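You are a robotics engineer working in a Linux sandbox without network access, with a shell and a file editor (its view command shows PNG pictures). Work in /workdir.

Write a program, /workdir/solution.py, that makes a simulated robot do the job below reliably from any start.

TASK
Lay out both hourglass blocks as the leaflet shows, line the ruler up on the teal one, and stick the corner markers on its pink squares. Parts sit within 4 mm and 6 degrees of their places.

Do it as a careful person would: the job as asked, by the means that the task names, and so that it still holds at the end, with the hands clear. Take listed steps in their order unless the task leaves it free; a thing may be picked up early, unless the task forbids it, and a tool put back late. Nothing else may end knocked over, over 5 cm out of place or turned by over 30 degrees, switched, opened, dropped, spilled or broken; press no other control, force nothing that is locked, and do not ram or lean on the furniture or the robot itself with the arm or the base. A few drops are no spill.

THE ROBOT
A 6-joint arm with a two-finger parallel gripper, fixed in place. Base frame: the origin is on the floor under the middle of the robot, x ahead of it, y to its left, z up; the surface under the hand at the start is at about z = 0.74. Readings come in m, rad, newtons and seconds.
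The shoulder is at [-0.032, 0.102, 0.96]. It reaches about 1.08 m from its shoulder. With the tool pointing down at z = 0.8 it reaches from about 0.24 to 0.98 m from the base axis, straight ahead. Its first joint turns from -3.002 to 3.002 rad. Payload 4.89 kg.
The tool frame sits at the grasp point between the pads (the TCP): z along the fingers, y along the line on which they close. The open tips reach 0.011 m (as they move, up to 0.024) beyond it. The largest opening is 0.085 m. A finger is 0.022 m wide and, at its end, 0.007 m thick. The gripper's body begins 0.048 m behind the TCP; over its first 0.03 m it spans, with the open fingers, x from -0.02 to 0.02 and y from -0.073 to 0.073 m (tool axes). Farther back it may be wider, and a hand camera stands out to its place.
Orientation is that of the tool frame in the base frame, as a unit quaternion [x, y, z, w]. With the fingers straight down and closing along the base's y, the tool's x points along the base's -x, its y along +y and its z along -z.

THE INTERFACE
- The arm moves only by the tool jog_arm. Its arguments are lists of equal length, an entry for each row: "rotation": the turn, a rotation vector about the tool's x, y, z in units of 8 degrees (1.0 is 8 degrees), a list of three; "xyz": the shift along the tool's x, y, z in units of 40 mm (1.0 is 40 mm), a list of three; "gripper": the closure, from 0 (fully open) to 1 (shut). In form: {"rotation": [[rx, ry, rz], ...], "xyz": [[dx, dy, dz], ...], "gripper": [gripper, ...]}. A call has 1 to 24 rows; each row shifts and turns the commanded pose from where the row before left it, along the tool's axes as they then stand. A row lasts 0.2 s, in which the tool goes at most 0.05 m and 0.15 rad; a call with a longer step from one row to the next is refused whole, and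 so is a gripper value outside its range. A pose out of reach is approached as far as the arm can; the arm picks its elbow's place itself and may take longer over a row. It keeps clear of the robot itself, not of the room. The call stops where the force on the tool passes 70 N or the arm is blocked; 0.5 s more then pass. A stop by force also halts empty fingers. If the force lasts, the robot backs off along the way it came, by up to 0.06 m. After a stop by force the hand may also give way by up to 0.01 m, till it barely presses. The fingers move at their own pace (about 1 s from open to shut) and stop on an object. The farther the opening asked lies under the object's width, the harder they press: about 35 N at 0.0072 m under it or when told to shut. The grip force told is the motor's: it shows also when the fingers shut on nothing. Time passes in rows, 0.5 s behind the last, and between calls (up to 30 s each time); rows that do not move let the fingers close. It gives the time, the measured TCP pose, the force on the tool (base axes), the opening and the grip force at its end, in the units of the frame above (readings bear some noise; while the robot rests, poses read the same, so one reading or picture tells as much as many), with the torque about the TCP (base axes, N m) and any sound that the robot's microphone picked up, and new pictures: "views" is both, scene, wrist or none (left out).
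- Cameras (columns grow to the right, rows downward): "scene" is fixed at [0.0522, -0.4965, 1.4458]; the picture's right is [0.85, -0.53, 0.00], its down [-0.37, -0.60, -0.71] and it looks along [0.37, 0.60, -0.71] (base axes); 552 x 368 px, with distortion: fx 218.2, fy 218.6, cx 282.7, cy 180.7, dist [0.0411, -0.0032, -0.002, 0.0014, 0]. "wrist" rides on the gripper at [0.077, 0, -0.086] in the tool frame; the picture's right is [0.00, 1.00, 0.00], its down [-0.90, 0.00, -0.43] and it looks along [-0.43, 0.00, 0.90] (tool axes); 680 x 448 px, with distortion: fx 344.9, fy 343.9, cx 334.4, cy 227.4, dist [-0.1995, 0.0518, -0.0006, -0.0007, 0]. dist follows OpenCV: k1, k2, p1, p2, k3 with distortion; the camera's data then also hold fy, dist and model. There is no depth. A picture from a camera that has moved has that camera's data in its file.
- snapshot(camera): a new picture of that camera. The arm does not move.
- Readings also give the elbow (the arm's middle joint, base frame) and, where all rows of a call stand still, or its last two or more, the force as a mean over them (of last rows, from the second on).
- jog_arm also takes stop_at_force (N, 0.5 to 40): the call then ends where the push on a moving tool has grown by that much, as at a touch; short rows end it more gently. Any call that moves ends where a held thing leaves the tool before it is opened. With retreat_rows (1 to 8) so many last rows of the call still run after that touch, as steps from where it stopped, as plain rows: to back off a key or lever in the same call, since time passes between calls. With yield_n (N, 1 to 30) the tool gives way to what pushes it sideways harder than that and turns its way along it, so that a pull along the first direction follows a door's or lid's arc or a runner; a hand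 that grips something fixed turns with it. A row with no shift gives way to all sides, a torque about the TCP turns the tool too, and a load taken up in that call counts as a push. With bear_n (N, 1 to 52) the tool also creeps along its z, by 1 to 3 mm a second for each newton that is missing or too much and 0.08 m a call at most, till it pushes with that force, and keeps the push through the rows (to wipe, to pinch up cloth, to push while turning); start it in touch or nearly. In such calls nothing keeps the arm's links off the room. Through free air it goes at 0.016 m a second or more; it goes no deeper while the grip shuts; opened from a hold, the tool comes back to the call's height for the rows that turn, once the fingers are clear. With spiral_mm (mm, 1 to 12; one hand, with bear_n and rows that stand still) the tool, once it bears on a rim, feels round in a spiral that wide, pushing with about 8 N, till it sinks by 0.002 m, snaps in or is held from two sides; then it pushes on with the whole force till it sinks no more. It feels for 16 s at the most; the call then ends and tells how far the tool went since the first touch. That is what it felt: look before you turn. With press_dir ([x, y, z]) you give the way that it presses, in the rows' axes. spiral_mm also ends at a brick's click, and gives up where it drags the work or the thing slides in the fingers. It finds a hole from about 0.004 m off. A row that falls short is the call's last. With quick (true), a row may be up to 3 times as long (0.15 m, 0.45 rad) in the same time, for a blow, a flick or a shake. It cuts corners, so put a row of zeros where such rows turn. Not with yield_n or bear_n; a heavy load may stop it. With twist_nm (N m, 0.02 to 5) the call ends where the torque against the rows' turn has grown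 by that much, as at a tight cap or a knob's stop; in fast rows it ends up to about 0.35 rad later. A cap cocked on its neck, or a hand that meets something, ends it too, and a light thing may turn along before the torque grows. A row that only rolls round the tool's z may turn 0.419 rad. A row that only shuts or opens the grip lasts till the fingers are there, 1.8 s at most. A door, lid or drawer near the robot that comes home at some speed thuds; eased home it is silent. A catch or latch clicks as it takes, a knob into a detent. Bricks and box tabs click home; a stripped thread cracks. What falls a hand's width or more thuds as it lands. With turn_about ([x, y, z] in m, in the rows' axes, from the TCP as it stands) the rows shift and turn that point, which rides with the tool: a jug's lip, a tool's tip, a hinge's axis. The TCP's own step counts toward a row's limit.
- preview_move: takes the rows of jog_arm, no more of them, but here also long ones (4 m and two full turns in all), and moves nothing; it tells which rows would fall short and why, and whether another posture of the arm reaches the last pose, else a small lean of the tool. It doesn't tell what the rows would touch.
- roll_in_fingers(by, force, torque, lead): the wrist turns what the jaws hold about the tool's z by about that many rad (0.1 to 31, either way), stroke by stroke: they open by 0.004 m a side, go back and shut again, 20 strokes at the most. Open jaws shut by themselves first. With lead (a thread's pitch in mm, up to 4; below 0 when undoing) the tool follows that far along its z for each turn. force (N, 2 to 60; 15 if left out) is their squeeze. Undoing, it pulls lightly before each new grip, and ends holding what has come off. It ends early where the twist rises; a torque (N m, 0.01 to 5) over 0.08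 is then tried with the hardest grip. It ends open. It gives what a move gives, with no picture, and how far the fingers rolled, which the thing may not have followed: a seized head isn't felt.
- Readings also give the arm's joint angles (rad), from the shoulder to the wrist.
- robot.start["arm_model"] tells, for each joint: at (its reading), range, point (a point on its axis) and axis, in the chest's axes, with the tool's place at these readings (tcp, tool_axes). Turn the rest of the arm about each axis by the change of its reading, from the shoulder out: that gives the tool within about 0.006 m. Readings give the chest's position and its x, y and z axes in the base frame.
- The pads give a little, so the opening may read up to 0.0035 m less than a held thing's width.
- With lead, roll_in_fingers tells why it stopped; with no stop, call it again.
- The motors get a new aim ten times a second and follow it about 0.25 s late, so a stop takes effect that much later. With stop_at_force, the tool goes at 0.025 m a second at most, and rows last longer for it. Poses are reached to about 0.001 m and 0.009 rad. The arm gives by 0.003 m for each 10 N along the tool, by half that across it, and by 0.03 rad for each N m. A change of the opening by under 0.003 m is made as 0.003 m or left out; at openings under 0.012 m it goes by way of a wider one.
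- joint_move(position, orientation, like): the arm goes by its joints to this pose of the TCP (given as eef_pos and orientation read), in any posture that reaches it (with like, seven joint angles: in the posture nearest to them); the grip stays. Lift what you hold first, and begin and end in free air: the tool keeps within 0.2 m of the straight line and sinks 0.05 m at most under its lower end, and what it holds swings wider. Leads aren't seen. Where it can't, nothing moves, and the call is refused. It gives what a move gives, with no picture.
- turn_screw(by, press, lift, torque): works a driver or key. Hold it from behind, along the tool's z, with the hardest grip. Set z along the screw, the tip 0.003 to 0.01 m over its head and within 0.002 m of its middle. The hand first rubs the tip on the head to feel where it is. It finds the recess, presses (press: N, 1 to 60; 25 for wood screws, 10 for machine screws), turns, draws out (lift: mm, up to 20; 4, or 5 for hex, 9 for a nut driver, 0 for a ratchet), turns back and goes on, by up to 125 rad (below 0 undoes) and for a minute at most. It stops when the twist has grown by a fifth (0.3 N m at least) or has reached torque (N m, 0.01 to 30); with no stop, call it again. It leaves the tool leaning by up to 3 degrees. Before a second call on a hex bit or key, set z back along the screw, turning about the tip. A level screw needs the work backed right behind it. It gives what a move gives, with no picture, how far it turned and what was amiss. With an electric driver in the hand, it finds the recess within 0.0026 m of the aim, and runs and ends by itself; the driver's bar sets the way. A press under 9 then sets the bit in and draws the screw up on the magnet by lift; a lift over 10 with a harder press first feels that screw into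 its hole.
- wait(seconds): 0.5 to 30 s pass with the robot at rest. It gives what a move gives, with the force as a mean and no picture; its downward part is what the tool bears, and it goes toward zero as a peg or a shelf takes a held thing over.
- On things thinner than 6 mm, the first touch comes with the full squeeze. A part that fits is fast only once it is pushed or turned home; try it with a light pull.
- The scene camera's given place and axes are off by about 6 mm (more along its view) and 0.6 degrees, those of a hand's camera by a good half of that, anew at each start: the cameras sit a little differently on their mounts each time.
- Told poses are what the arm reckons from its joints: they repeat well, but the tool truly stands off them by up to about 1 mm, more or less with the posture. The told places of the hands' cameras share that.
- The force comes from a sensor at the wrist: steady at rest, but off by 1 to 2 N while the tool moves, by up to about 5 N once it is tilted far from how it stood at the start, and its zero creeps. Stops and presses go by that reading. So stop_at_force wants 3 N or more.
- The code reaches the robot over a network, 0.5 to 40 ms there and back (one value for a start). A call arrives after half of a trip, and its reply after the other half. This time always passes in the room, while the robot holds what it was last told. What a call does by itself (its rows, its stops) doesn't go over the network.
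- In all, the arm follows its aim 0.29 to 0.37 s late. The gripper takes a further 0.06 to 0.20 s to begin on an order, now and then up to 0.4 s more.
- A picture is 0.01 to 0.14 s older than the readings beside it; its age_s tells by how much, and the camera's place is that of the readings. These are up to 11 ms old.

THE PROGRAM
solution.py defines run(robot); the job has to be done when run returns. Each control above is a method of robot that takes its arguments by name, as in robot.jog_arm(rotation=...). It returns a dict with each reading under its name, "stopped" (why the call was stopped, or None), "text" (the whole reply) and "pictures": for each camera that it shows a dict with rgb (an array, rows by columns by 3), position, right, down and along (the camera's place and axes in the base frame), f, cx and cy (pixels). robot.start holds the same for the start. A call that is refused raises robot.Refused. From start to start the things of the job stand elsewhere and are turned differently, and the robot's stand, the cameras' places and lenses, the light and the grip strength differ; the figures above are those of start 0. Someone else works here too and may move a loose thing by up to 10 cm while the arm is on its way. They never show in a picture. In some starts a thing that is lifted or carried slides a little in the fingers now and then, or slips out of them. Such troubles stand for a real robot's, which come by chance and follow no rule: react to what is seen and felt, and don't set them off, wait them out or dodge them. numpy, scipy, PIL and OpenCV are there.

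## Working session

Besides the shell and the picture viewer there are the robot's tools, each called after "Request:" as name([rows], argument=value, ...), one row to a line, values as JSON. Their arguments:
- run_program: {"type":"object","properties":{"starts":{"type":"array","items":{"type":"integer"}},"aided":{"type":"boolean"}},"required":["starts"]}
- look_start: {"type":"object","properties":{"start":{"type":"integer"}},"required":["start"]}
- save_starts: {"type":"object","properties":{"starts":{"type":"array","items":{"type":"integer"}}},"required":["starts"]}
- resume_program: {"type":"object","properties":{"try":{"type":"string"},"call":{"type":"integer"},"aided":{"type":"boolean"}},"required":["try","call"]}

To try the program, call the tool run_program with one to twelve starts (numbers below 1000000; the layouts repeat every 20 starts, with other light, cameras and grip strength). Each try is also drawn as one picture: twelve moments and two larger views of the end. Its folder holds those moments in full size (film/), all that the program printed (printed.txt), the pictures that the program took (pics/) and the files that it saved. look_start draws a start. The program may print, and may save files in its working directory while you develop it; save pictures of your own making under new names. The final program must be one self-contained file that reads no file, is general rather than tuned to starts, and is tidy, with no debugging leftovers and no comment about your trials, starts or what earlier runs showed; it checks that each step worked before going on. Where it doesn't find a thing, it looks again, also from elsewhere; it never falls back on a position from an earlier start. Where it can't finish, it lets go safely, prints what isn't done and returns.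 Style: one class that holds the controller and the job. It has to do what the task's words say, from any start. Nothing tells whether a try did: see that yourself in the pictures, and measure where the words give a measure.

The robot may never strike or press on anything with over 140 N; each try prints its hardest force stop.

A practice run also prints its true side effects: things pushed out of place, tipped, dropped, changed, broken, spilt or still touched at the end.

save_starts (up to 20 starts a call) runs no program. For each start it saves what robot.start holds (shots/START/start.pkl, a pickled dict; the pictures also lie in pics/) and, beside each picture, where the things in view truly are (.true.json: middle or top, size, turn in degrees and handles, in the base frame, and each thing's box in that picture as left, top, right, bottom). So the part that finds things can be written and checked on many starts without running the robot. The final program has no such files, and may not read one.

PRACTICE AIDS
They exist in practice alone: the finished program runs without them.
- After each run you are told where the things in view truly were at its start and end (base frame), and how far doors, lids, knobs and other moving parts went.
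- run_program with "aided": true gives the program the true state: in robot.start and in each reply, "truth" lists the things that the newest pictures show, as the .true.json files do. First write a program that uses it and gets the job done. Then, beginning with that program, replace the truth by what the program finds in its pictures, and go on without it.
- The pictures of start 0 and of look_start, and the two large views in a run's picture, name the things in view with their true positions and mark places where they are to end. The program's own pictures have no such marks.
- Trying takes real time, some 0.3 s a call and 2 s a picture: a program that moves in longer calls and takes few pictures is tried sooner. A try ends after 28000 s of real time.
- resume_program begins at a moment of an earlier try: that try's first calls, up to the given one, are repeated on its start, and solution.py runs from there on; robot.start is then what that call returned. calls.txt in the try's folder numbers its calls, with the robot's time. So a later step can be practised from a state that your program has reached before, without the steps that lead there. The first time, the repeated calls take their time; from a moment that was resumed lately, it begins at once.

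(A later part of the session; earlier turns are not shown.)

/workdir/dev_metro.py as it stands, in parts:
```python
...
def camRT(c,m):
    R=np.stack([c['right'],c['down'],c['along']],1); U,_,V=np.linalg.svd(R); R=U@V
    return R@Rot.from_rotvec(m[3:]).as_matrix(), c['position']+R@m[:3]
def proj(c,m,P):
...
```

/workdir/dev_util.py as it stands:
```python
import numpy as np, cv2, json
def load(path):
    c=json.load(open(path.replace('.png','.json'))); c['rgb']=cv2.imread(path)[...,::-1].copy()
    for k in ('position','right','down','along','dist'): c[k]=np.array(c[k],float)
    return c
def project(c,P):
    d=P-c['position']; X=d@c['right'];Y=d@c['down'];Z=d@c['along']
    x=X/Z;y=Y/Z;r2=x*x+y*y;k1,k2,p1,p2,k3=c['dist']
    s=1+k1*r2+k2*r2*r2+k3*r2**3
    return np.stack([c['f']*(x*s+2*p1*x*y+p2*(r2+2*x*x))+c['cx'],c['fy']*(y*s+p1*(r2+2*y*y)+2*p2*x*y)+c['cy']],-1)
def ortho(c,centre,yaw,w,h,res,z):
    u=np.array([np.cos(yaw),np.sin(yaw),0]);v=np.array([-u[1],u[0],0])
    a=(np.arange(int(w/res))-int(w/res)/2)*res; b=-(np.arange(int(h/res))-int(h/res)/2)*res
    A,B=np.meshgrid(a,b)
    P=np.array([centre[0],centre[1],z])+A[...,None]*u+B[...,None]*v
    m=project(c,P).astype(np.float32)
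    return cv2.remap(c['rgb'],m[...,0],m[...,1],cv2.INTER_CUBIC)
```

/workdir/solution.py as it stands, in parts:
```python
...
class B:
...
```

View /workdir/tmp/a.png

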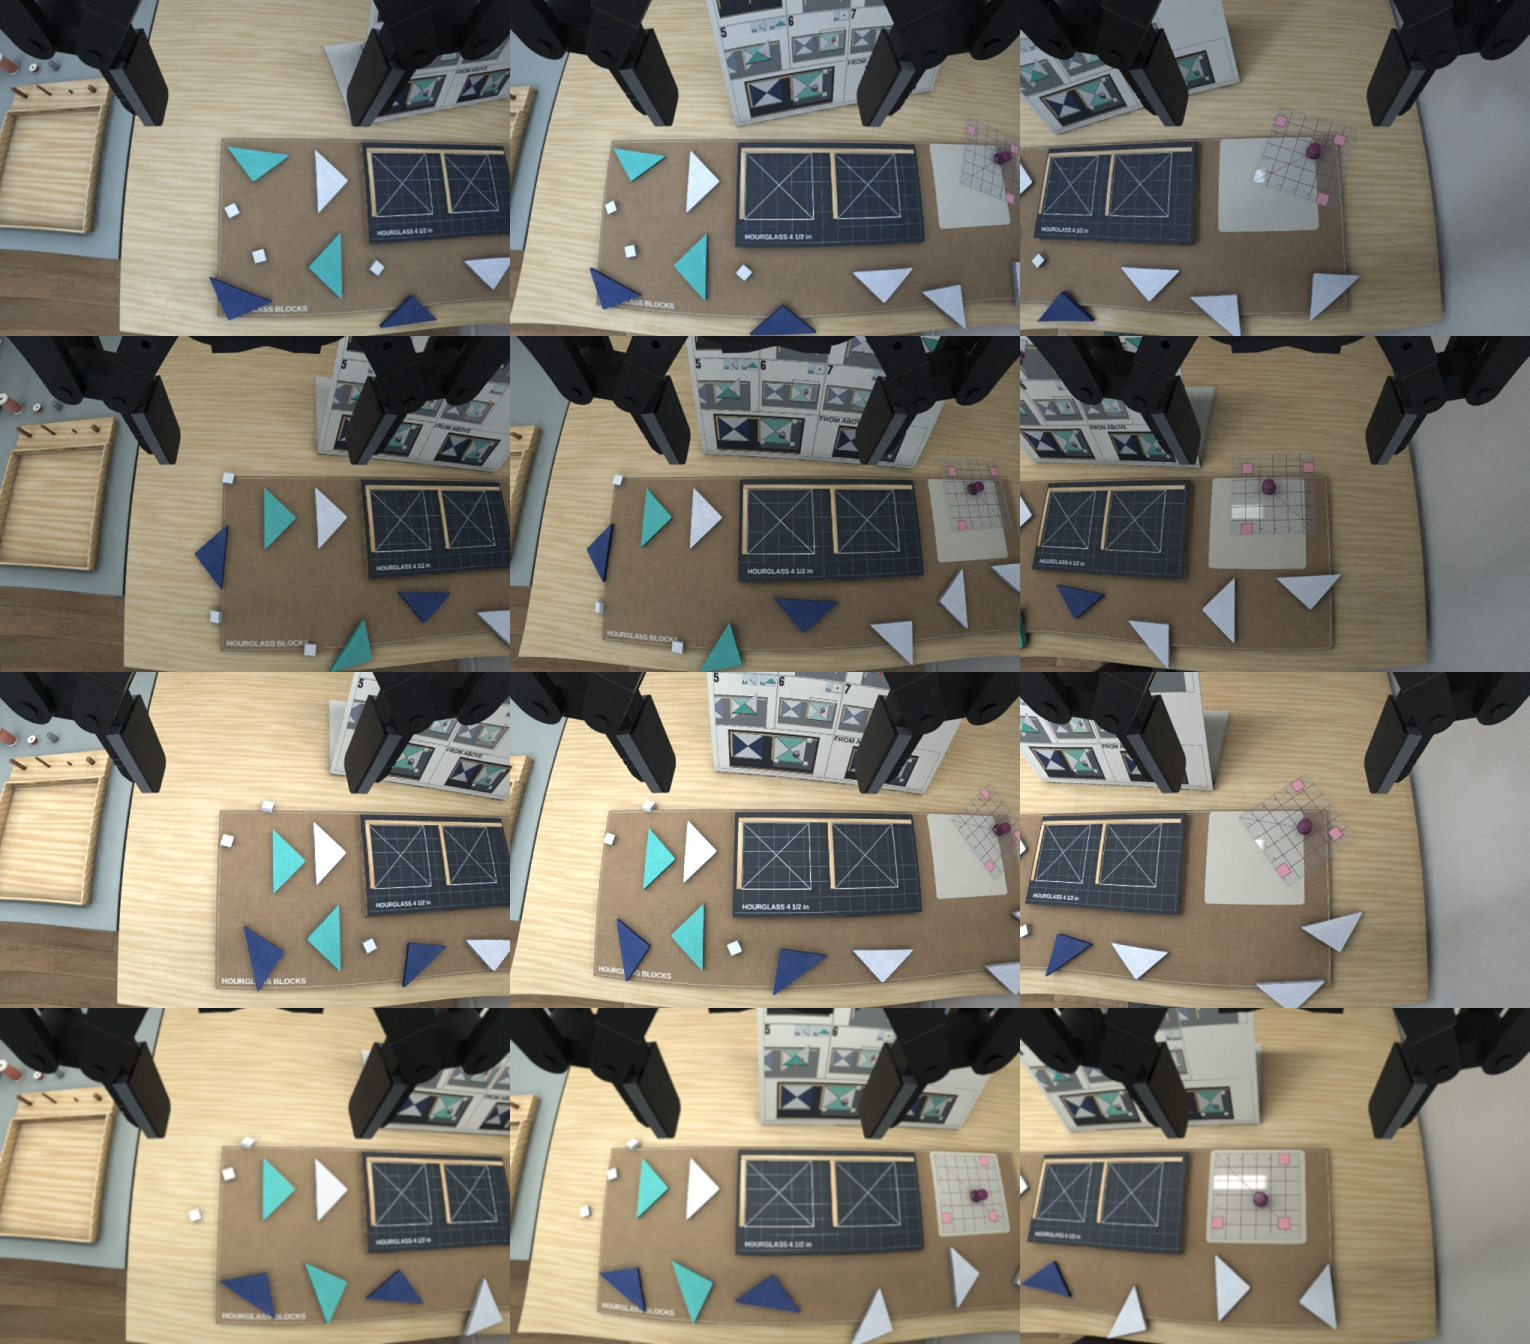

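```bash
cd /workdir; mkdir -p src
cat > src/a_head.py <<'E'
"""Lays out two hourglass blocks, lines the ruler up on the teal one and sticks on its corner markers.

Poses are 4x4 matrices in the base frame unless their name says otherwise. The layout board's frame
lies in the middle of its top, x to the right and y toward the back fence. A part's frame lies in the
middle of its underside; a patch's apex points along its -y.
"""
from itertools import product
from types import SimpleNamespace

import cv2
import numpy as np
from scipy.spatial.transform import Rotation

MM = 0.001
DEG = np.pi / 180
UP = np.array([0.0, 0.0, 1.0])

# The kit.
INCH = 25.4 * MM
BLOCK = 4.5 * INCH
BLOCK_CENTRES = ((-92.85 * MM, 12.85 * MM), (62.15 * MM, 12.85 * MM))
BOARD_HALF = (165 * MM, 90 * MM)
BOARD_THICKNESS = 12 * MM
MAT_THICKNESS = 8 * MM
DESK_HEIGHT = 0.74
FENCES = np.array([(-157.7, 70.4, 161.4, 77.6), (-157.7, -44.2, -150.5, 70.4),
                   (-2.7, -44.2, 4.6, 70.4)]) * MM
FENCE_HEIGHT = 4 * MM
PATCH_CORNERS = np.array([(-55.9, 27.5), (0.0, -28.4), (55.9, 27.5)]) * MM
PATCH_FROM_CENTRE = 29.15 * MM
RULER_HALF = 3 * INCH
PINK_SQUARES = np.array([(48.1, 66.2), (48.1, -48.1), (-66.2, -48.1)]) * MM
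PINK_HALF = 10 * MM
KNOB = np.array([8.8, -8.8]) * MM
KNOB_TOP = 27 * MM
MARKER_HALF = 9.4 * MM
THICKNESS = {"patch": 8 * MM, "marker": 9 * MM, "ruler": 3 * MM}

# The hand: how far the fingertips reach beyond the TCP at each opening, and where the camera rides.
FULL_OPENING = 85 * MM
TIP_REACH = np.array([(0, 23.9), (21, 24.1), (34, 23.1), (51, 20.9), (59, 19), (68, 17), (85, 11)]) * MM
FINGER_HALF_WIDTH = 11 * MM
FINGER_THICKNESS = 8 * MM
CAMERA_PLACE = np.array([0.077, 0.0, -0.086])
CAMERA_ALONG = np.array([-0.43, 0.0, 0.903])


def frame(x=0.0, y=0.0, z=0.0, yaw=0.0):
    """A level pose."""
    c, s = np.cos(yaw), np.sin(yaw)
    return np.array([[c, -s, 0, x], [s, c, 0, y], [0, 0, 1, z], [0, 0, 0, 1.0]])


def twist(shift=(0, 0, 0), turn=(0, 0, 0)):
    """The pose made of a shift and a rotation vector."""
    pose = np.eye(4)
    pose[:3, :3] = cv2.Rodrigues(np.array(turn, float))[0]
    pose[:3, 3] = shift
    return pose


def between(start, end):
    """The pose `end` as seen from `start`."""
    return np.linalg.solve(start, end)


def transform(pose, points):
    return np.asarray(points, float) @ pose[:3, :3].T + pose[:3, 3]


def turn_of(pose):
    return Rotation.from_matrix(pose[:3, :3]).as_rotvec()


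def yaw_of(pose):
    return np.arctan2(pose[1, 0] - pose[0, 1], pose[0, 0] + pose[1, 1])


def tilt_of(pose):
    return np.arccos(min(1.0, abs(pose[2, 2])))


def levelled(pose):
    return frame(*pose[:3, 3], yaw_of(pose))


def distance(first, second):
    """The level distance between two poses."""
    return np.linalg.norm(first[:2, 3] - second[:2, 3])


def wrap(angle, period=2 * np.pi):
    return (angle + period / 2) % period - period / 2


def rectangle(x0, y0, x1, y1):
    return np.array([(x0, y0), (x1, y0), (x1, y1), (x0, y1)])


def square(half, x=0.0, y=0.0):
    return rectangle(x - half, y - half, x + half, y + half)


def at_height(outline, *heights):
    """The corners of an outline at each of the heights."""
    return np.array([(x, y, z) for z in heights for x, y in outline])


def tip_reach(opening):
    return np.interp(opening, *TIP_REACH.T)


E
cat > src/c_vision.py <<'E'
    # ------------------------------------------------------------------ shapes

    @staticmethod
    def shape(lines, spacing):
        """Sample points along lines given as (from, to, kind, side).

        Kind is 0 for an edge, 1 for a bright line and -1 for a dark one. A line with a side shows
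        only from that side.
        """
        rows = []
        for index, (start, end, kind, side) in enumerate(lines):
            start, end = np.array(start, float), np.array(end, float)
            length = np.linalg.norm(end - start)
            for share in np.linspace(0, 1, max(2, int(length / spacing)) + 4)[2:-2]:
                rows.append([*(start + share * (end - start)), *((end - start) / length), *side, kind, index])
        rows = np.array(rows)
        return SimpleNamespace(points=rows[:, :3], tangents=rows[:, 3:6], sides=rows[:, 6:9],
                               kinds=rows[:, 9], lines=rows[:, 10].astype(int))

    @staticmethod
    def ring(outline, z, kind=0, outside_only=False):
        """The lines round an anticlockwise outline."""
        return [((*a, z), (*b, z), kind, (b[1] - a[1], a[0] - b[0], 0) if outside_only else (0, 0, 0))
                for a, b in zip(outline, np.roll(outline, -1, axis=0))]

    def kit_shapes(self):
        """What the cameras see of each thing. A part's first lines run round its top."""
        anywhere = (0, 0, 0)
        rim = self.ring(rectangle(-BOARD_HALF[0], -BOARD_HALF[1], *BOARD_HALF), 0)
        board = list(rim)
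        for x, y in BLOCK_CENTRES:
            corners = at_height(square(BLOCK / 2, x, y), 0)
            board += [(corners[i], corners[j], 1, anywhere) for i, j in ((0, 1), (1, 2), (0, 2), (1, 3))]
        board += [((x * MM, -0.08, 0), (x * MM, 0.068, 0), 1, anywhere) for x in (-20.4, 132.0, 157.4)]
        board += [((-0.16, y * MM, 0), (0.16, y * MM, 0), 1, anywhere) for y in (-57.0, -82.4)]
        for fence in FENCES:
            for top, foot in zip(self.ring(rectangle(*fence), FENCE_HEIGHT, outside_only=True),
                                 self.ring(rectangle(*fence), 0, outside_only=True)):
                if np.linalg.norm(top[3]) > BLOCK / 2:
                    board += [foot, (*top[:3], -np.array(top[3]))]
        ruler = [line for x, y in PINK_SQUARES for line in self.ring(square(PINK_HALF, x, y), 0, -1)]
        for inches in range(1, 6):
            offset, end = inches * INCH - RULER_HALF, RULER_HALF if inches < 5 else INCH
            ruler += [((offset, RULER_HALF if inches < 5 else 2 * INCH, 0), (offset, -end, 0), -1, anywhere),
                      ((-RULER_HALF if inches < 5 else -2 * INCH, -offset, 0), (end, -offset, 0), -1, anywhere)]
        ruler.append(((-RULER_HALF, RULER_HALF, 0), (0, 0, 0), -1, anywhere))

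        def prism(outline, height):
            return self.ring(outline, height) + self.ring(outline, 0, outside_only=True)

        return {"rim": self.shape(rim, 6 * MM), "board": self.shape(board, 5 * MM),
                "patch": self.shape(prism(PATCH_CORNERS, THICKNESS["patch"]), 2.5 * MM),
                "marker": self.shape(prism(square(MARKER_HALF), THICKNESS["marker"]), 1.2 * MM),
                "ruler": self.shape(ruler, 3 * MM)}

    # ------------------------------------------------------------------ pictures

    def view_of(self, picture, on_hand=True):
        """A picture with its camera's data and a mask of what the hand hides."""
        axes = np.stack([picture["right"], picture["down"], picture["along"]], axis=1)
        told = twist(picture["position"], Rotation.from_matrix(axes).as_rotvec())
        rgb = np.asarray(picture["rgb"], np.float32)
        view = SimpleNamespace(
            rgb=rgb, told=told, on_hand=on_hand, tool=self.tool(), field=self.edge_field(rgb),
            focal=np.array([picture["f"], picture.get("fy", picture["f"])]),
            centre=np.array([picture["cx"], picture["cy"]]), lens=picture.get("dist", np.zeros(5)),
            hidden=np.zeros(rgb.shape[:2], np.uint8))
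        if on_hand:
            inner, tip = self.opening() / 2, tip_reach(self.opening())
            for side in (-1, 1):
                for half_x, near, far, back, front in ((0.013, -0.001, 0.010, 0.04, -0.001),
                                                       (0.015, 0.006, 0.02, 0.05, 0.012),
                                                       (0.021, -0.008, 0.035, 0.07, 0.037)):
                    outline = rectangle(-half_x, side * (inner + near), half_x, side * (inner + far))
                    self.hide(view, view.hidden, transform(view.tool, at_height(outline, tip - back, tip - front)))
            view.hidden[-16:] = 1
        return view

    def camera(self, view):
        return view.told @ self.mount if view.on_hand else view.told

    def project(self, view, points, camera=None):
        """The pixels at which points appear; far off the picture for points outside the lens's field."""
        camera = self.camera(view) if camera is None else camera
        local = (points - camera[:3, 3]) @ camera[:3, :3]
        depth = np.maximum(local[..., 2], 1e-3)
        x, y = local[..., 0] / depth, local[..., 1] / depth
        k1, k2, p1, p2, k3 = view.lens
        r2 = np.minimum(x * x + y * y, 4.0)
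        scale = 1 + r2 * (k1 + r2 * (k2 + r2 * k3))
        pixels = np.stack([x * scale + 2 * p1 * x * y + p2 * (r2 + 2 * x * x),
                           y * scale + p1 * (r2 + 2 * y * y) + 2 * p2 * x * y], axis=-1)
        return np.clip(pixels * view.focal + view.centre, -3000, 3000)

    def hide(self, view, mask, corners):
        """Marks in the mask what a convex body covers."""
        pairs = np.linspace(corners[:, None], corners[None], 5).reshape(-1, 3)
        cv2.fillConvexPoly(mask, cv2.convexHull(self.project(view, pairs).round().astype(np.int32)), 1)

    def behind(self, view, bodies):
        """The same view with what the bodies cover masked too."""
        masked = SimpleNamespace(**vars(view))
        masked.hidden = view.hidden.copy()
        for corners in bodies:
            self.hide(view, masked.hidden, corners)
        return masked

    @staticmethod
    def sample(image, pixels, border=0):
        """An image's values at an array of pixels."""
        grid = pixels.reshape(len(pixels), -1, 2).astype(np.float32)
        values = cv2.remap(image, grid, None, cv2.INTER_LINEAR, borderValue=border)
        return values.reshape(pixels.shape[:-1] + image.shape[2:])

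    def in_sight(self, view, pixels, margin=3):
        height, width = view.hidden.shape
        inside = np.all((pixels > margin) & (pixels < (width - 1 - margin, height - 1 - margin)), axis=-1)
        return inside & (self.sample(view.hidden, pixels) == 0)

    @staticmethod
    def edge_field(rgb):
        """Each pixel's edge direction, its angle doubled, at a length that saturates with contrast."""
        image = cv2.GaussianBlur(np.log(rgb + 20), (0, 0), 0.8)
        dx, dy = (cv2.Sobel(image, cv2.CV_32F, *order, scale=1 / 8) for order in ((1, 0), (0, 1)))
        xx, yy, xy = (dx * dx).sum(axis=2), (dy * dy).sum(axis=2), (dx * dy).sum(axis=2)
        field = np.dstack([yy - xx, -2 * xy]) / (xx + yy + 0.04 ** 2)[..., None]
        return cv2.GaussianBlur(field, (0, 0), 0.8)

    @staticmethod
    def doubled(directions):
        x, y = directions[:, 0], directions[:, 1]
        return np.stack([x * x - y * y, 2 * x * y], axis=1).astype(np.float32)

    def drawn(self, view, shape, pose):
        """A shape's points in a picture: pixels, line directions and which of them can be seen."""
        points = transform(pose, shape.points)
        pixels = self.project(view, points)
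        directions = self.project(view, transform(pose, shape.points + shape.tangents * MM)) - pixels
        directions /= np.linalg.norm(directions, axis=1, keepdims=True) + 1e-9
        facing = np.sum((shape.sides @ pose[:3, :3].T) * (self.camera(view)[:3, 3] - points), axis=1) >= 0
        return pixels, directions, facing & self.in_sight(view, pixels)

    def colour_at(self, view, points):
        """The typical colour at those of the points that can be seen; None if most are hidden."""
        pixels = self.project(view, points)
        seen = self.in_sight(view, pixels, 1)
        return np.median(self.sample(view.rgb, pixels[seen]), axis=0) + 3 if seen.mean() > 0.3 else None

    # ------------------------------------------------------------------ finding shapes

    def matches(self, view, shape, area, half_size, cell, yaws, count, least):
        """Level poses in the plane of `area` at which the shape's top lines lie on edges, best first."""
        top = ~shape.sides.any(axis=1) | (shape.points[:, 2] == FENCE_HEIGHT)
        points, tangents = shape.points[top], shape.tangents[top]
        radius = int(np.linalg.norm(points[:, :2], axis=1).max() / cell) + 2
        cells = (np.array(half_size) / cell).astype(int)
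        xs, ys = (np.arange(-n - radius, n + radius + 1) * cell for n in cells)
        plane = np.dstack([*np.meshgrid(xs, ys), np.full((len(ys), len(xs)), np.median(points[:, 2]))])
        pixels = self.project(view, transform(area, plane))
        pixel_size = np.linalg.norm(self.camera(view)[:3, 3] - area[:3, 3]) / view.focal[0]
        smooth = cv2.GaussianBlur(view.rgb, (0, 0), max(0.3, 0.4 * cell / pixel_size))
        seen = cv2.erode(self.in_sight(view, pixels, 1).astype(np.uint8), np.ones((5, 5), np.uint8))
        field = self.edge_field(self.sample(smooth, pixels)) * seen[..., None]
        best = np.full((2 * cells[1] + 1, 2 * cells[0] + 1), -1.0, np.float32)
        best_yaw = np.zeros_like(best)
        for yaw in yaws:
            spots = (transform(frame(yaw=yaw), points)[:, :2] / cell).round().astype(int) + radius
            stencil = np.zeros((2 * radius + 1, 2 * radius + 1, 2), np.float32)
            np.add.at(stencil, (spots[:, 1], spots[:, 0]), self.doubled(transform(frame(yaw=yaw), tangents)))
            score = cv2.matchTemplate(field, stencil, cv2.TM_CCORR) / len(points)
            best_yaw[score > best] = yaw
            best = np.maximum(best, score)
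        peaks = np.argwhere((best == cv2.dilate(best, np.ones((9, 9), np.uint8))) & (best > least))
        peaks = peaks[np.argsort(-best[tuple(peaks.T)])][:count]
        return [area @ frame(xs[col + radius], ys[row + radius], 0, best_yaw[row, col]) for row, col in peaks]

    def best_guess(self, view, shape, poses, radius):
        """That one of the poses, shifted level by up to `radius`, whose lines lie best on edges."""
        origin = poses[0][:3, 3]
        per_metre = (self.project(view, origin + np.eye(3)[:2] * MM) - self.project(view, origin)) / MM
        step = 1.5 / np.linalg.norm(per_metre[0])
        offsets = np.arange(-int(radius / step), int(radius / step) + 1) * step
        shifts = np.array(list(product(offsets, offsets)))
        best, best_score = poses[0], -np.inf
        for pose in poses:
            pixels, directions, seen = self.drawn(view, shape, pose)
            if seen.sum() > 10:
                field = self.sample(view.field, pixels[seen][None] + (shifts @ per_metre)[:, None])
                scores = np.einsum("spc,pc->s", field, self.doubled(directions[seen])) / (seen.sum() + 10)
                if scores.max() > best_score:
                    best, best_score = frame(*shifts[scores.argmax()]) @ pose, scores.max()
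        return best

    def trace(self, view, shape, pose, reach):
        """Looks across each line, `reach` pixels to both sides, for where the picture really has it."""
        pixels, directions, seen = self.drawn(view, shape, pose)
        index = np.flatnonzero(seen)
        if len(index) == 0:
            return None
        pixels, directions, kinds = pixels[index], directions[index], shape.kinds[index, None]
        normals = directions[:, ::-1] * (-1, 1)
        across = np.arange(-2 * reach - 7, 2 * reach + 8) / 2
        grid = (pixels[:, None, None] + across[None, :, None, None] * normals[:, None, None]
                + np.array([-1.5, 0, 1.5])[None, None, :, None] * directions[:, None, None])
        profile = cv2.GaussianBlur(self.sample(view.rgb, grid).mean(axis=2), (7, 1), 1.2)
        grey = profile.mean(axis=2)
        edge = np.linalg.norm(profile[:, 5:-3] - profile[:, 3:-5], axis=2) / np.sqrt(3)
        ridge = (grey[:, 4:-4] - (grey[:, 8:] + grey[:, :-8]) / 2) * kinds
        response = np.where(kinds == 0, edge, ridge) / (grey.mean(axis=1, keepdims=True) + 20)
        left, middle, right = response[:, :-2], response[:, 1:-1], response[:, 2:]
        across = across[5:-5]
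        appeal = np.where((middle >= left) & (middle > right) & (middle > 0), middle / (abs(middle) + 0.06), 0)
        pick = np.arange(len(index)), np.argmax(appeal * np.exp(-(across / reach) ** 2), axis=1)
        bend = np.minimum(left[pick] - 2 * middle[pick] + right[pick], -1e-6)
        offset = across[pick[1]] + np.clip(0.25 * (left[pick] - right[pick]) / bend, -0.5, 0.5)
        strength = np.where(appeal[pick] > 0, middle[pick], 0)
        return SimpleNamespace(view=view, index=index, normals=normals, offset=offset, strength=strength,
                               pixels=pixels + offset[:, None] * normals)

    def fit(self, views, shape, guess, spread, reaches=(4, 2, 2), mount_spread=None):
        """The pose at which the shape's lines lie best on those in the views.

        `spread` tells how far the pose may differ from the guess, along and about its own axes.
        With `mount_spread` the camera's mounting is fitted as well.
        """
        spread = np.array([*spread, *(mount_spread or ())]) + 1e-9
        first_mount, values = self.mount, np.zeros(len(spread))

        def poses(values):
            change = values * spread
            mount = first_mount @ twist(change[6:9], change[9:]) if mount_spread else first_mount
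            return guess @ twist(change[:3], change[3:6]), mount

        def misses(values, traces):
            pose, mount = poses(values)
            return np.concatenate([
                np.sum((self.project(t.view, transform(pose, shape.points[t.index]), t.view.told @ mount)
                        - t.pixels) * t.normals, axis=1) for t in traces])

        for reach in reaches:
            traces = [t for t in (self.trace(view, shape, poses(values)[0], reach) for view in views) if t]
            if not traces:
                break
            strength = np.concatenate([t.strength for t in traces])
            miss = misses(values, traces)
            slopes = np.stack([misses(values + step, traces) - miss for step in np.eye(len(values)) * 0.01], 1) * 100
            change = np.zeros(len(values))
            for scale in (reach / 2, reach / 3, reach / 4, reach / 4):
                weight = strength ** 2 / (strength ** 2 + 0.03 ** 2) / (1 + ((miss + slopes @ change) / scale) ** 2)
                change = -np.linalg.solve(slopes.T * weight @ slopes + np.eye(len(values)),
                                          slopes.T * weight @ miss + values)
            values = values + change
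            self.mount = poses(values)[1]
        return poses(values)[0]

    def support(self, view, shape, pose, lines=None):
        """The share of the shape's points that lie on a line in the picture.

        With `lines`, the least share among its first so many lines, each of which has to be in sight.
        """
        traced = self.trace(view, shape, pose, 2)
        if traced is None or len(traced.index) < 20:
            return 0.0
        good = (abs(traced.offset) < 1.2) & (traced.strength > 0.02)
        if lines is None:
            return good.mean()
        shares = []
        for line in range(lines):
            # A top edge may not stand out from the side below it, whose foot then shows instead.
            options = [good[shape.lines[traced.index] == twin] for twin in (line, line + lines)]
            shares.append(max(option.sum() / max(len(option), 5) for option in options))
        return min(shares)

    def colour_of(self, view, kind, pose):
        """The colour of a patch or marker, or "pink" for a ruler's squares; None if it is none of the kit's."""
        if kind == "ruler":
            colours = [self.colour_at(view, transform(pose, at_height(square(PINK_HALF / 2, x, y), 0)))
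                       for x, y in PINK_SQUARES]
            pink = [c[0] > 1.12 * c[1] and c[2] > 0.92 * c[1] for c in colours if c is not None]
            return "pink" if sum(pink) >= max(1, len(pink) - 1) else None
        outline = PATCH_CORNERS if kind == "patch" else square(MARKER_HALF)
        middle = outline.mean(axis=0)
        rim = np.linspace(outline, np.roll(outline, -1, axis=0), 6, endpoint=False).reshape(-1, 2) - middle
        inner = np.vstack([middle + rim * 0.3, middle + rim * 0.65])
        inside = self.colour_at(view, transform(pose, at_height(inner, THICKNESS[kind])))
        outside = self.colour_at(view, transform(pose, at_height(middle + rim * 1.7, THICKNESS[kind] / 2)))
        if inside is None or outside is None:
            return None
        green, blue = np.log(inside[1] / inside[0]), np.log(inside[2] / inside[1])
        if kind == "patch" and green > 0.3 and blue < 0.2:
            return "teal"
        if kind == "patch" and blue > 0.36:
            return "navy"
        if abs(green) < 0.2 and abs(blue) < 0.25 and inside[2] > 70 and (inside[2] > 1.08 * outside[2]
                                                                         or inside[2] > np.median(view.rgb) * 1.3):
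            return "white"
        return None

    def parts_in(self, view, kind, area, half_size):
        """The parts of a kind that lie in a level area, as (colour, pose, support)."""
        shape, found = self.shapes[kind], []
        cell, yaws, least, lines = {"patch": (2 * MM, np.arange(0, 360, 5), 0.3, 3),
                                    "marker": (1.5 * MM, np.arange(0, 90, 10), 0.25, 4),
                                    "ruler": (2 * MM, np.arange(0, 360, 2), 0.1, None)}[kind]
        for guess in self.matches(view, shape, area, half_size, cell, yaws * DEG, 40, least):
            if self.colour_of(view, kind, guess) is None or any(distance(guess, f[1]) < 15 * MM for f in found):
                continue
            pose = self.fit([view], shape, guess, (0.005, 0.005, 0.004, 0.1, 0.1, 0.1), (6, 4, 2, 2))
            colour, support = self.colour_of(view, kind, pose), self.support(view, shape, pose, lines)
            if colour and support > 0.5:
                found.append((colour, pose, support))
        return found

E
cat > src/b_init.py <<'E'
class HourglassJob:
    """The controller and the job."""

    def __init__(self, robot):
        self.robot = robot
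        self.state = robot.start
        self.mount = np.eye(4)
        self.shapes = self.kit_shapes()

    def tool(self):
        return twist(self.state["eef_pos"], Rotation.from_quat(self.state["orientation"]).as_rotvec())

    def opening(self):
        return self.state["grip_width"]

E
cat > build.py <<'E'
import glob,sys
text=''.join(open(f).read() for f in sorted(glob.glob('src/*.py')))
open('core.py','w').write(text)
for extra in sys.argv[1:]: text+='\n\n'+open(extra).read()
open('solution.py','w').write(text)
E
cat > t_detect.py <<'E'
import sys,time,pickle,glob
from core import *
np.set_printoptions(suppress=True,precision=1,linewidth=170)
BS=(0.01,0.01,0.01,0.002,0.002,0.05)
def truth_of(P):
    T={}
    for r,s in P:
        for t in s['truth']: T[(t['name'],tuple(t['centre']))]=t
    return list(T.values())
for s in map(int,sys.argv[1:]):
    st,P=pickle.load(open(glob.glob(f'runs/0*_start{s}/pics.pkl')[0],'rb'))
    J=HourglassJob(SimpleNamespace(start=st)); V=[]
    for r,p in P: J.state=r; V.append(J.view_of(p['pictures']['wrist']))
    T=truth_of(P); b=[t for t in T if 'layout' in t['name']][0]; B=frame(*b['centre'][:2],0.76,b['yaw']*DEG)
    t0=time.time()
    m=J.matches(V[1],J.shapes['board'],frame(B[0,3]+0.03,B[1,3],0.76),(0.2,0.2),3*MM,np.arange(0,360,2)*DEG,3,0.1)
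    B0=J.fit([V[1]],J.shapes['board'],m[0],BS,(6,4,2,2)); t1=time.time()
    B1=J.fit(V[1:3]+V[4:],J.shapes['board'],B0,BS,(10,6,4,2,2),(0.004,)*3+(0.01,)*3)
    print(s,'board',between(B,B0)[:3,3]*1000,between(B,B1)[:3,3]*1000,turn_of(between(B,B1))/DEG,'mount',J.mount[:3,3]*1000,'sup',np.array([J.support(v,J.shapes['board'],B1) for v in V[1:3]+V[4:]])*100,'t %.1f %.1f'%(t1-t0,time.time()-t1))
    hits={i:[] for i in range(len(T))}; t0=time.time()
    for v,du in zip(V[:4],(0.33,0.11,-0.11,-0.35)):
        for kind in ('patch','marker','ruler'):
            for col,pose,sup in J.parts_in(v,kind,B1@frame(du,-0.06,-0.012),(0.25,0.2)):
                c=transform(pose,[0,0,THICKNESS[kind]/2]); 
                ds=[np.linalg.norm(c[:2]-t['centre'][:2]) if kind in t['name'] and (col in t['name'] or kind=='ruler') else 9 for t in T]; i=int(np.argmin(ds))
                if ds[i]<0.012: hits[i].append((ds[i]*1000,abs(wrap(yaw_of(pose)/DEG-T[i]['yaw'],90 if kind=='marker' else 360)),sup))
                else: print('   FALSE',kind,col,between(B1,pose)[:3,3]*1000,'%.2f'%sup,du)
    H=np.array([h for i in hits for h in hits[i]]); print('   n',len(H),'max err',H[:,:2].max(0),'min sup %.2f'%H[:,2].min(),'t %.1f'%(time.time()-t0),'missed',[(T[i]['name'][:12],T[i]['tilt'],(transform(np.linalg.inv(B1),T[i]['centre'])[:2]*1000).round().tolist()) for i in hits if not hits[i] and any(k in T[i]['name'] for k in THICKNESS)])
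E
python3 build.py; OMP_NUM_THREADS=1 python3 t_detect.py 101 102 103 104 105 106 107 108 109 110
```

```text
101 board [-2.2 -0.3  2.3] [-0.5 -0.1 -0.2] [0.1 0.1 0.2] mount [-0.1  0.7  1.5] sup [95.1 98.6 97.2 96.4 96.  96.5 98.1 99.4] t 0.7 0.3
   FALSE patch white [355.5  76.2 -16.7] 0.89 0.33
   FALSE ruler pink [388.2  38.  -12.1] 0.78 0.33
   FALSE patch white [352.9  73.7 -14.1] 0.64 0.11
   FALSE marker white [344.7  71.9 -10.6] 0.67 0.11
   FALSE marker white [-62.7 -78.7 -11.6] 0.67 0.11
   n 21 max err [4.1 6.3] min sup 0.53 t 6.6 missed []
102 board [-0.5 -0.4  7.9] [-0.4 -0.6 -0.3] [ 0.   0.1 -0.1] mount [-0.9 -1.1  8. ] sup [88.6 98.  98.1 94.  94.9 97.1 98.6 99.1] t 0.7 0.3
   FALSE ruler pink [358.5  31.8 -11.5] 0.76 0.33
   FALSE marker white [360.1  43.6 -10.7] 0.67 0.11
   FALSE ruler pink [358.8  32.1 -12.5] 0.76 0.11
   FALSE ruler pink [299.7  86.3 -13.2] 0.65 0.11
   n 21 max err [2.9 5.5] min sup 0.97 t 6.9 missed []
103 board [-0.6  2.2 -0.4] [-1.   1.2 -0.2] [0.  0.  0.1] mount [-0.5  0.  -0.7] sup [91.4 95.2 97.7 93.5 93.3 96.9 95.1 92.1] t 0.8 0.3
   FALSE patch white [ 95.9 -21.8 -11.3] 0.52 0.33
   FALSE ruler pink [311.3 122.6  -9.6] 0.57 0.33
   FALSE marker white [-314.3 -188.4  -12. ] 0.53 -0.35
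   n 20 max err [5. 9.] min sup 0.94 t 7.4 missed []
104 board [-0.1 -3.1  4.3] [ 0.7  0.8 -0.4] [ 0.1  0.  -0.1] mount [-0.8  2.2  5.2] sup [93.8 99.1 97.7 98.5 97.  97.3 95.4 96.1] t 0.8 0.3
   FALSE marker white [363.5  41.7 -10. ] 0.60 0.33
   FALSE marker white [277.   24.  -12.1] 0.80 0.33
   FALSE marker white [352.6  75.7 -10. ] 0.80 0.33
   FALSE marker white [360.6  42.7 -11.4] 0.67 0.11
   FALSE marker white [347.8  73.8  -9.8] 0.67 0.11
   n 22 max err [11.   1.4] min sup 0.58 t 7.4 missed []
105 board [ 3.4  1.2 -1.2] [ 0.2 -0.  -0.3] [-0.   0.   0.1] mount [ 0.  -2.1 -0.1] sup [96.7 98.6 98.7 97.3 92.2 97.6 97.3 98.4] t 0.7 0.3
   FALSE marker white [352.7  89.  -12.1] 0.93 0.33
   FALSE ruler pink [348.4  53.2 -11.4] 0.75 0.33
   FALSE ruler pink [365.4  85.  -11.8] 0.77 0.33
   n 20 max err [2.8 0.9] min sup 0.77 t 6.5 missed []
106 board [ 3.1 -3.7 -7. ] [ 0.3 -0.2 -0.8] [-0.1  0.1  0.1] mount [ 1.6  0.6 -5.6] sup [95.6 96.9 95.7 95.8 95.5 97.3 98.2 98.8] t 0.7 0.3
   FALSE ruler pink [319.3  42.5 -15.5] 0.79 0.33
   FALSE ruler pink [344.3  67.4 -12.1] 0.77 0.33
   FALSE marker white [352.2  52.8  -9.7] 0.93 0.11
   FALSE marker white [351.4  78.1  -9.4] 1.00 0.11
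   FALSE marker white [302.7  51.   -9.7] 0.67 0.11
   FALSE marker white [278.6  51.4  -9.8] 1.00 0.11
   FALSE ruler pink [320.1  41.8 -13.4] 0.80 0.11
   n 21 max err [3.9 5.5] min sup 0.87 t 7.0 missed []
107 board [-3.1 -2.4  5.5] [-0.3 -0.1 -0.3] [0.1 0.1 0. ] mount [-2.  -0.5  5.2] sup [94.  96.8 98.4 98.3 97.9 97.6 98.2 99.4] t 0.7 0.3
   FALSE patch white [331.1  65.4 -10.2] 0.71 0.33
   FALSE patch white [296.7  69.  -14. ] 0.68 0.33
   FALSE marker white [363.8  83.2 -11.6] 0.67 0.33
   FALSE marker white [293.4  58.9  -9.6] 0.60 0.33
   FALSE patch white [328.1  65.5 -10.2] 0.77 0.11
   FALSE marker white [362.1  81.  -10.5] 0.80 0.11
   FALSE marker white [349.8 -26.3 -11.8] 1.00 0.11
   FALSE ruler pink [331.4  72.4 -12.9] 0.78 0.11
   FALSE ruler pink [317.3  93.5 -14.1] 0.67 0.11
   n 22 max err [3.6 4.4] min sup 0.80 t 7.6 missed []
108 board [ 5.2 -0.1 -3.9] [-0.   0.7  0.1] [ 0.2  0.  -0.2] mount [ 1.7  2.7 -3.3] sup [92.3 97.3 97.1 90.9 90.9 94.1 95.9 89.9] t 0.8 0.3
   FALSE marker white [296.6  30.  -12.1] 0.60 0.33
   FALSE ruler pink [318.   24.1 -11.2] 0.76 0.33
   FALSE marker white [306.3  85.1 -11.5] 0.67 0.11
   FALSE ruler pink [318.1  24.2 -11.5] 0.75 0.11
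   FALSE marker white [-59.8 -68.2 -13.6] 0.67 -0.11
   n 24 max err [2.7 1.6] min sup 0.87 t 6.5 missed []
109 board [ 1.2 -4.9  3.7] [1.  0.2 0.2] [ 0.1  0.  -0.3] mount [0.1 4.7 4. ] sup [90.6 90.7 94.8 89.8 90.  92.9 94.8 90.4] t 0.8 0.3
   FALSE marker white [275.3  49.1 -10.3] 1.00 0.11
   FALSE ruler pink [264.8  12.9 -11.8] 0.75 0.11
   FALSE marker white [-60.  -78.2 -12.3] 0.67 -0.11
   n 22 max err [3.5 0.9] min sup 0.60 t 7.5 missed []
110 board [4.5 0.  2.5] [0.2 0.2 0. ] [ 0.1 -0.   0.1] mount [ 2.1 -1.2  3. ] sup [97.8 99.2 99.3 98.7 95.2 96.1 96.3 97.9] t 0.8 0.3
   FALSE marker white [319.6  86.7 -11. ] 0.73 0.33
   FALSE ruler pink [308.1  85.5 -11.7] 0.74 0.33
   FALSE patch white [ 84.6 -10.5   5.5] 0.89 0.11
   FALSE marker white [353.7  28.6 -10.6] 1.00 0.11
   FALSE marker white [-60.2 -79.7 -11.1] 0.67 -0.11
   n 20 max err [4.7 3.2] min sup 0.65 t 7.4 missed []
```

```bash
cd /workdir; python3 -c "
import cv2,numpy as np,pickle
from dev_util import project
ims=[]
for s in (5,7,9,13,16,4):
    d=pickle.load(open(f'shots/{s}/start.pkl','rb')); c=d['pictures']['scene']
    p=np.array(d['eef_pos']); q=project(c,p+[0,0,0.1]).astype(int)
    im=cv2.copyMakeBorder(c['rgb'],100,100,100,100,0)[q[1]+20:q[1]+180,q[0]+20:q[0]+180,::-1]
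    im=cv2.resize((255*(im/255.)**0.55).astype(np.uint8),None,fx=2.5,fy=2.5,interpolation=cv2.INTER_CUBIC)
    for o,col in (([0,0,0],(0,0,255)),([-0.077,0,0.086],(0,255,0)),([0.077,0,0.086],(255,0,0))):
        r=(project(c,p+o)-q+80)*2.5; cv2.circle(im,tuple(r.astype(int)),3,col,-1)
    ims.append(im)
cv2.imwrite('tmp/a.png',np.vstack([np.hstack(ims[:3]),np.hstack(ims[3:])]))
"
```

```text
(no output)
```

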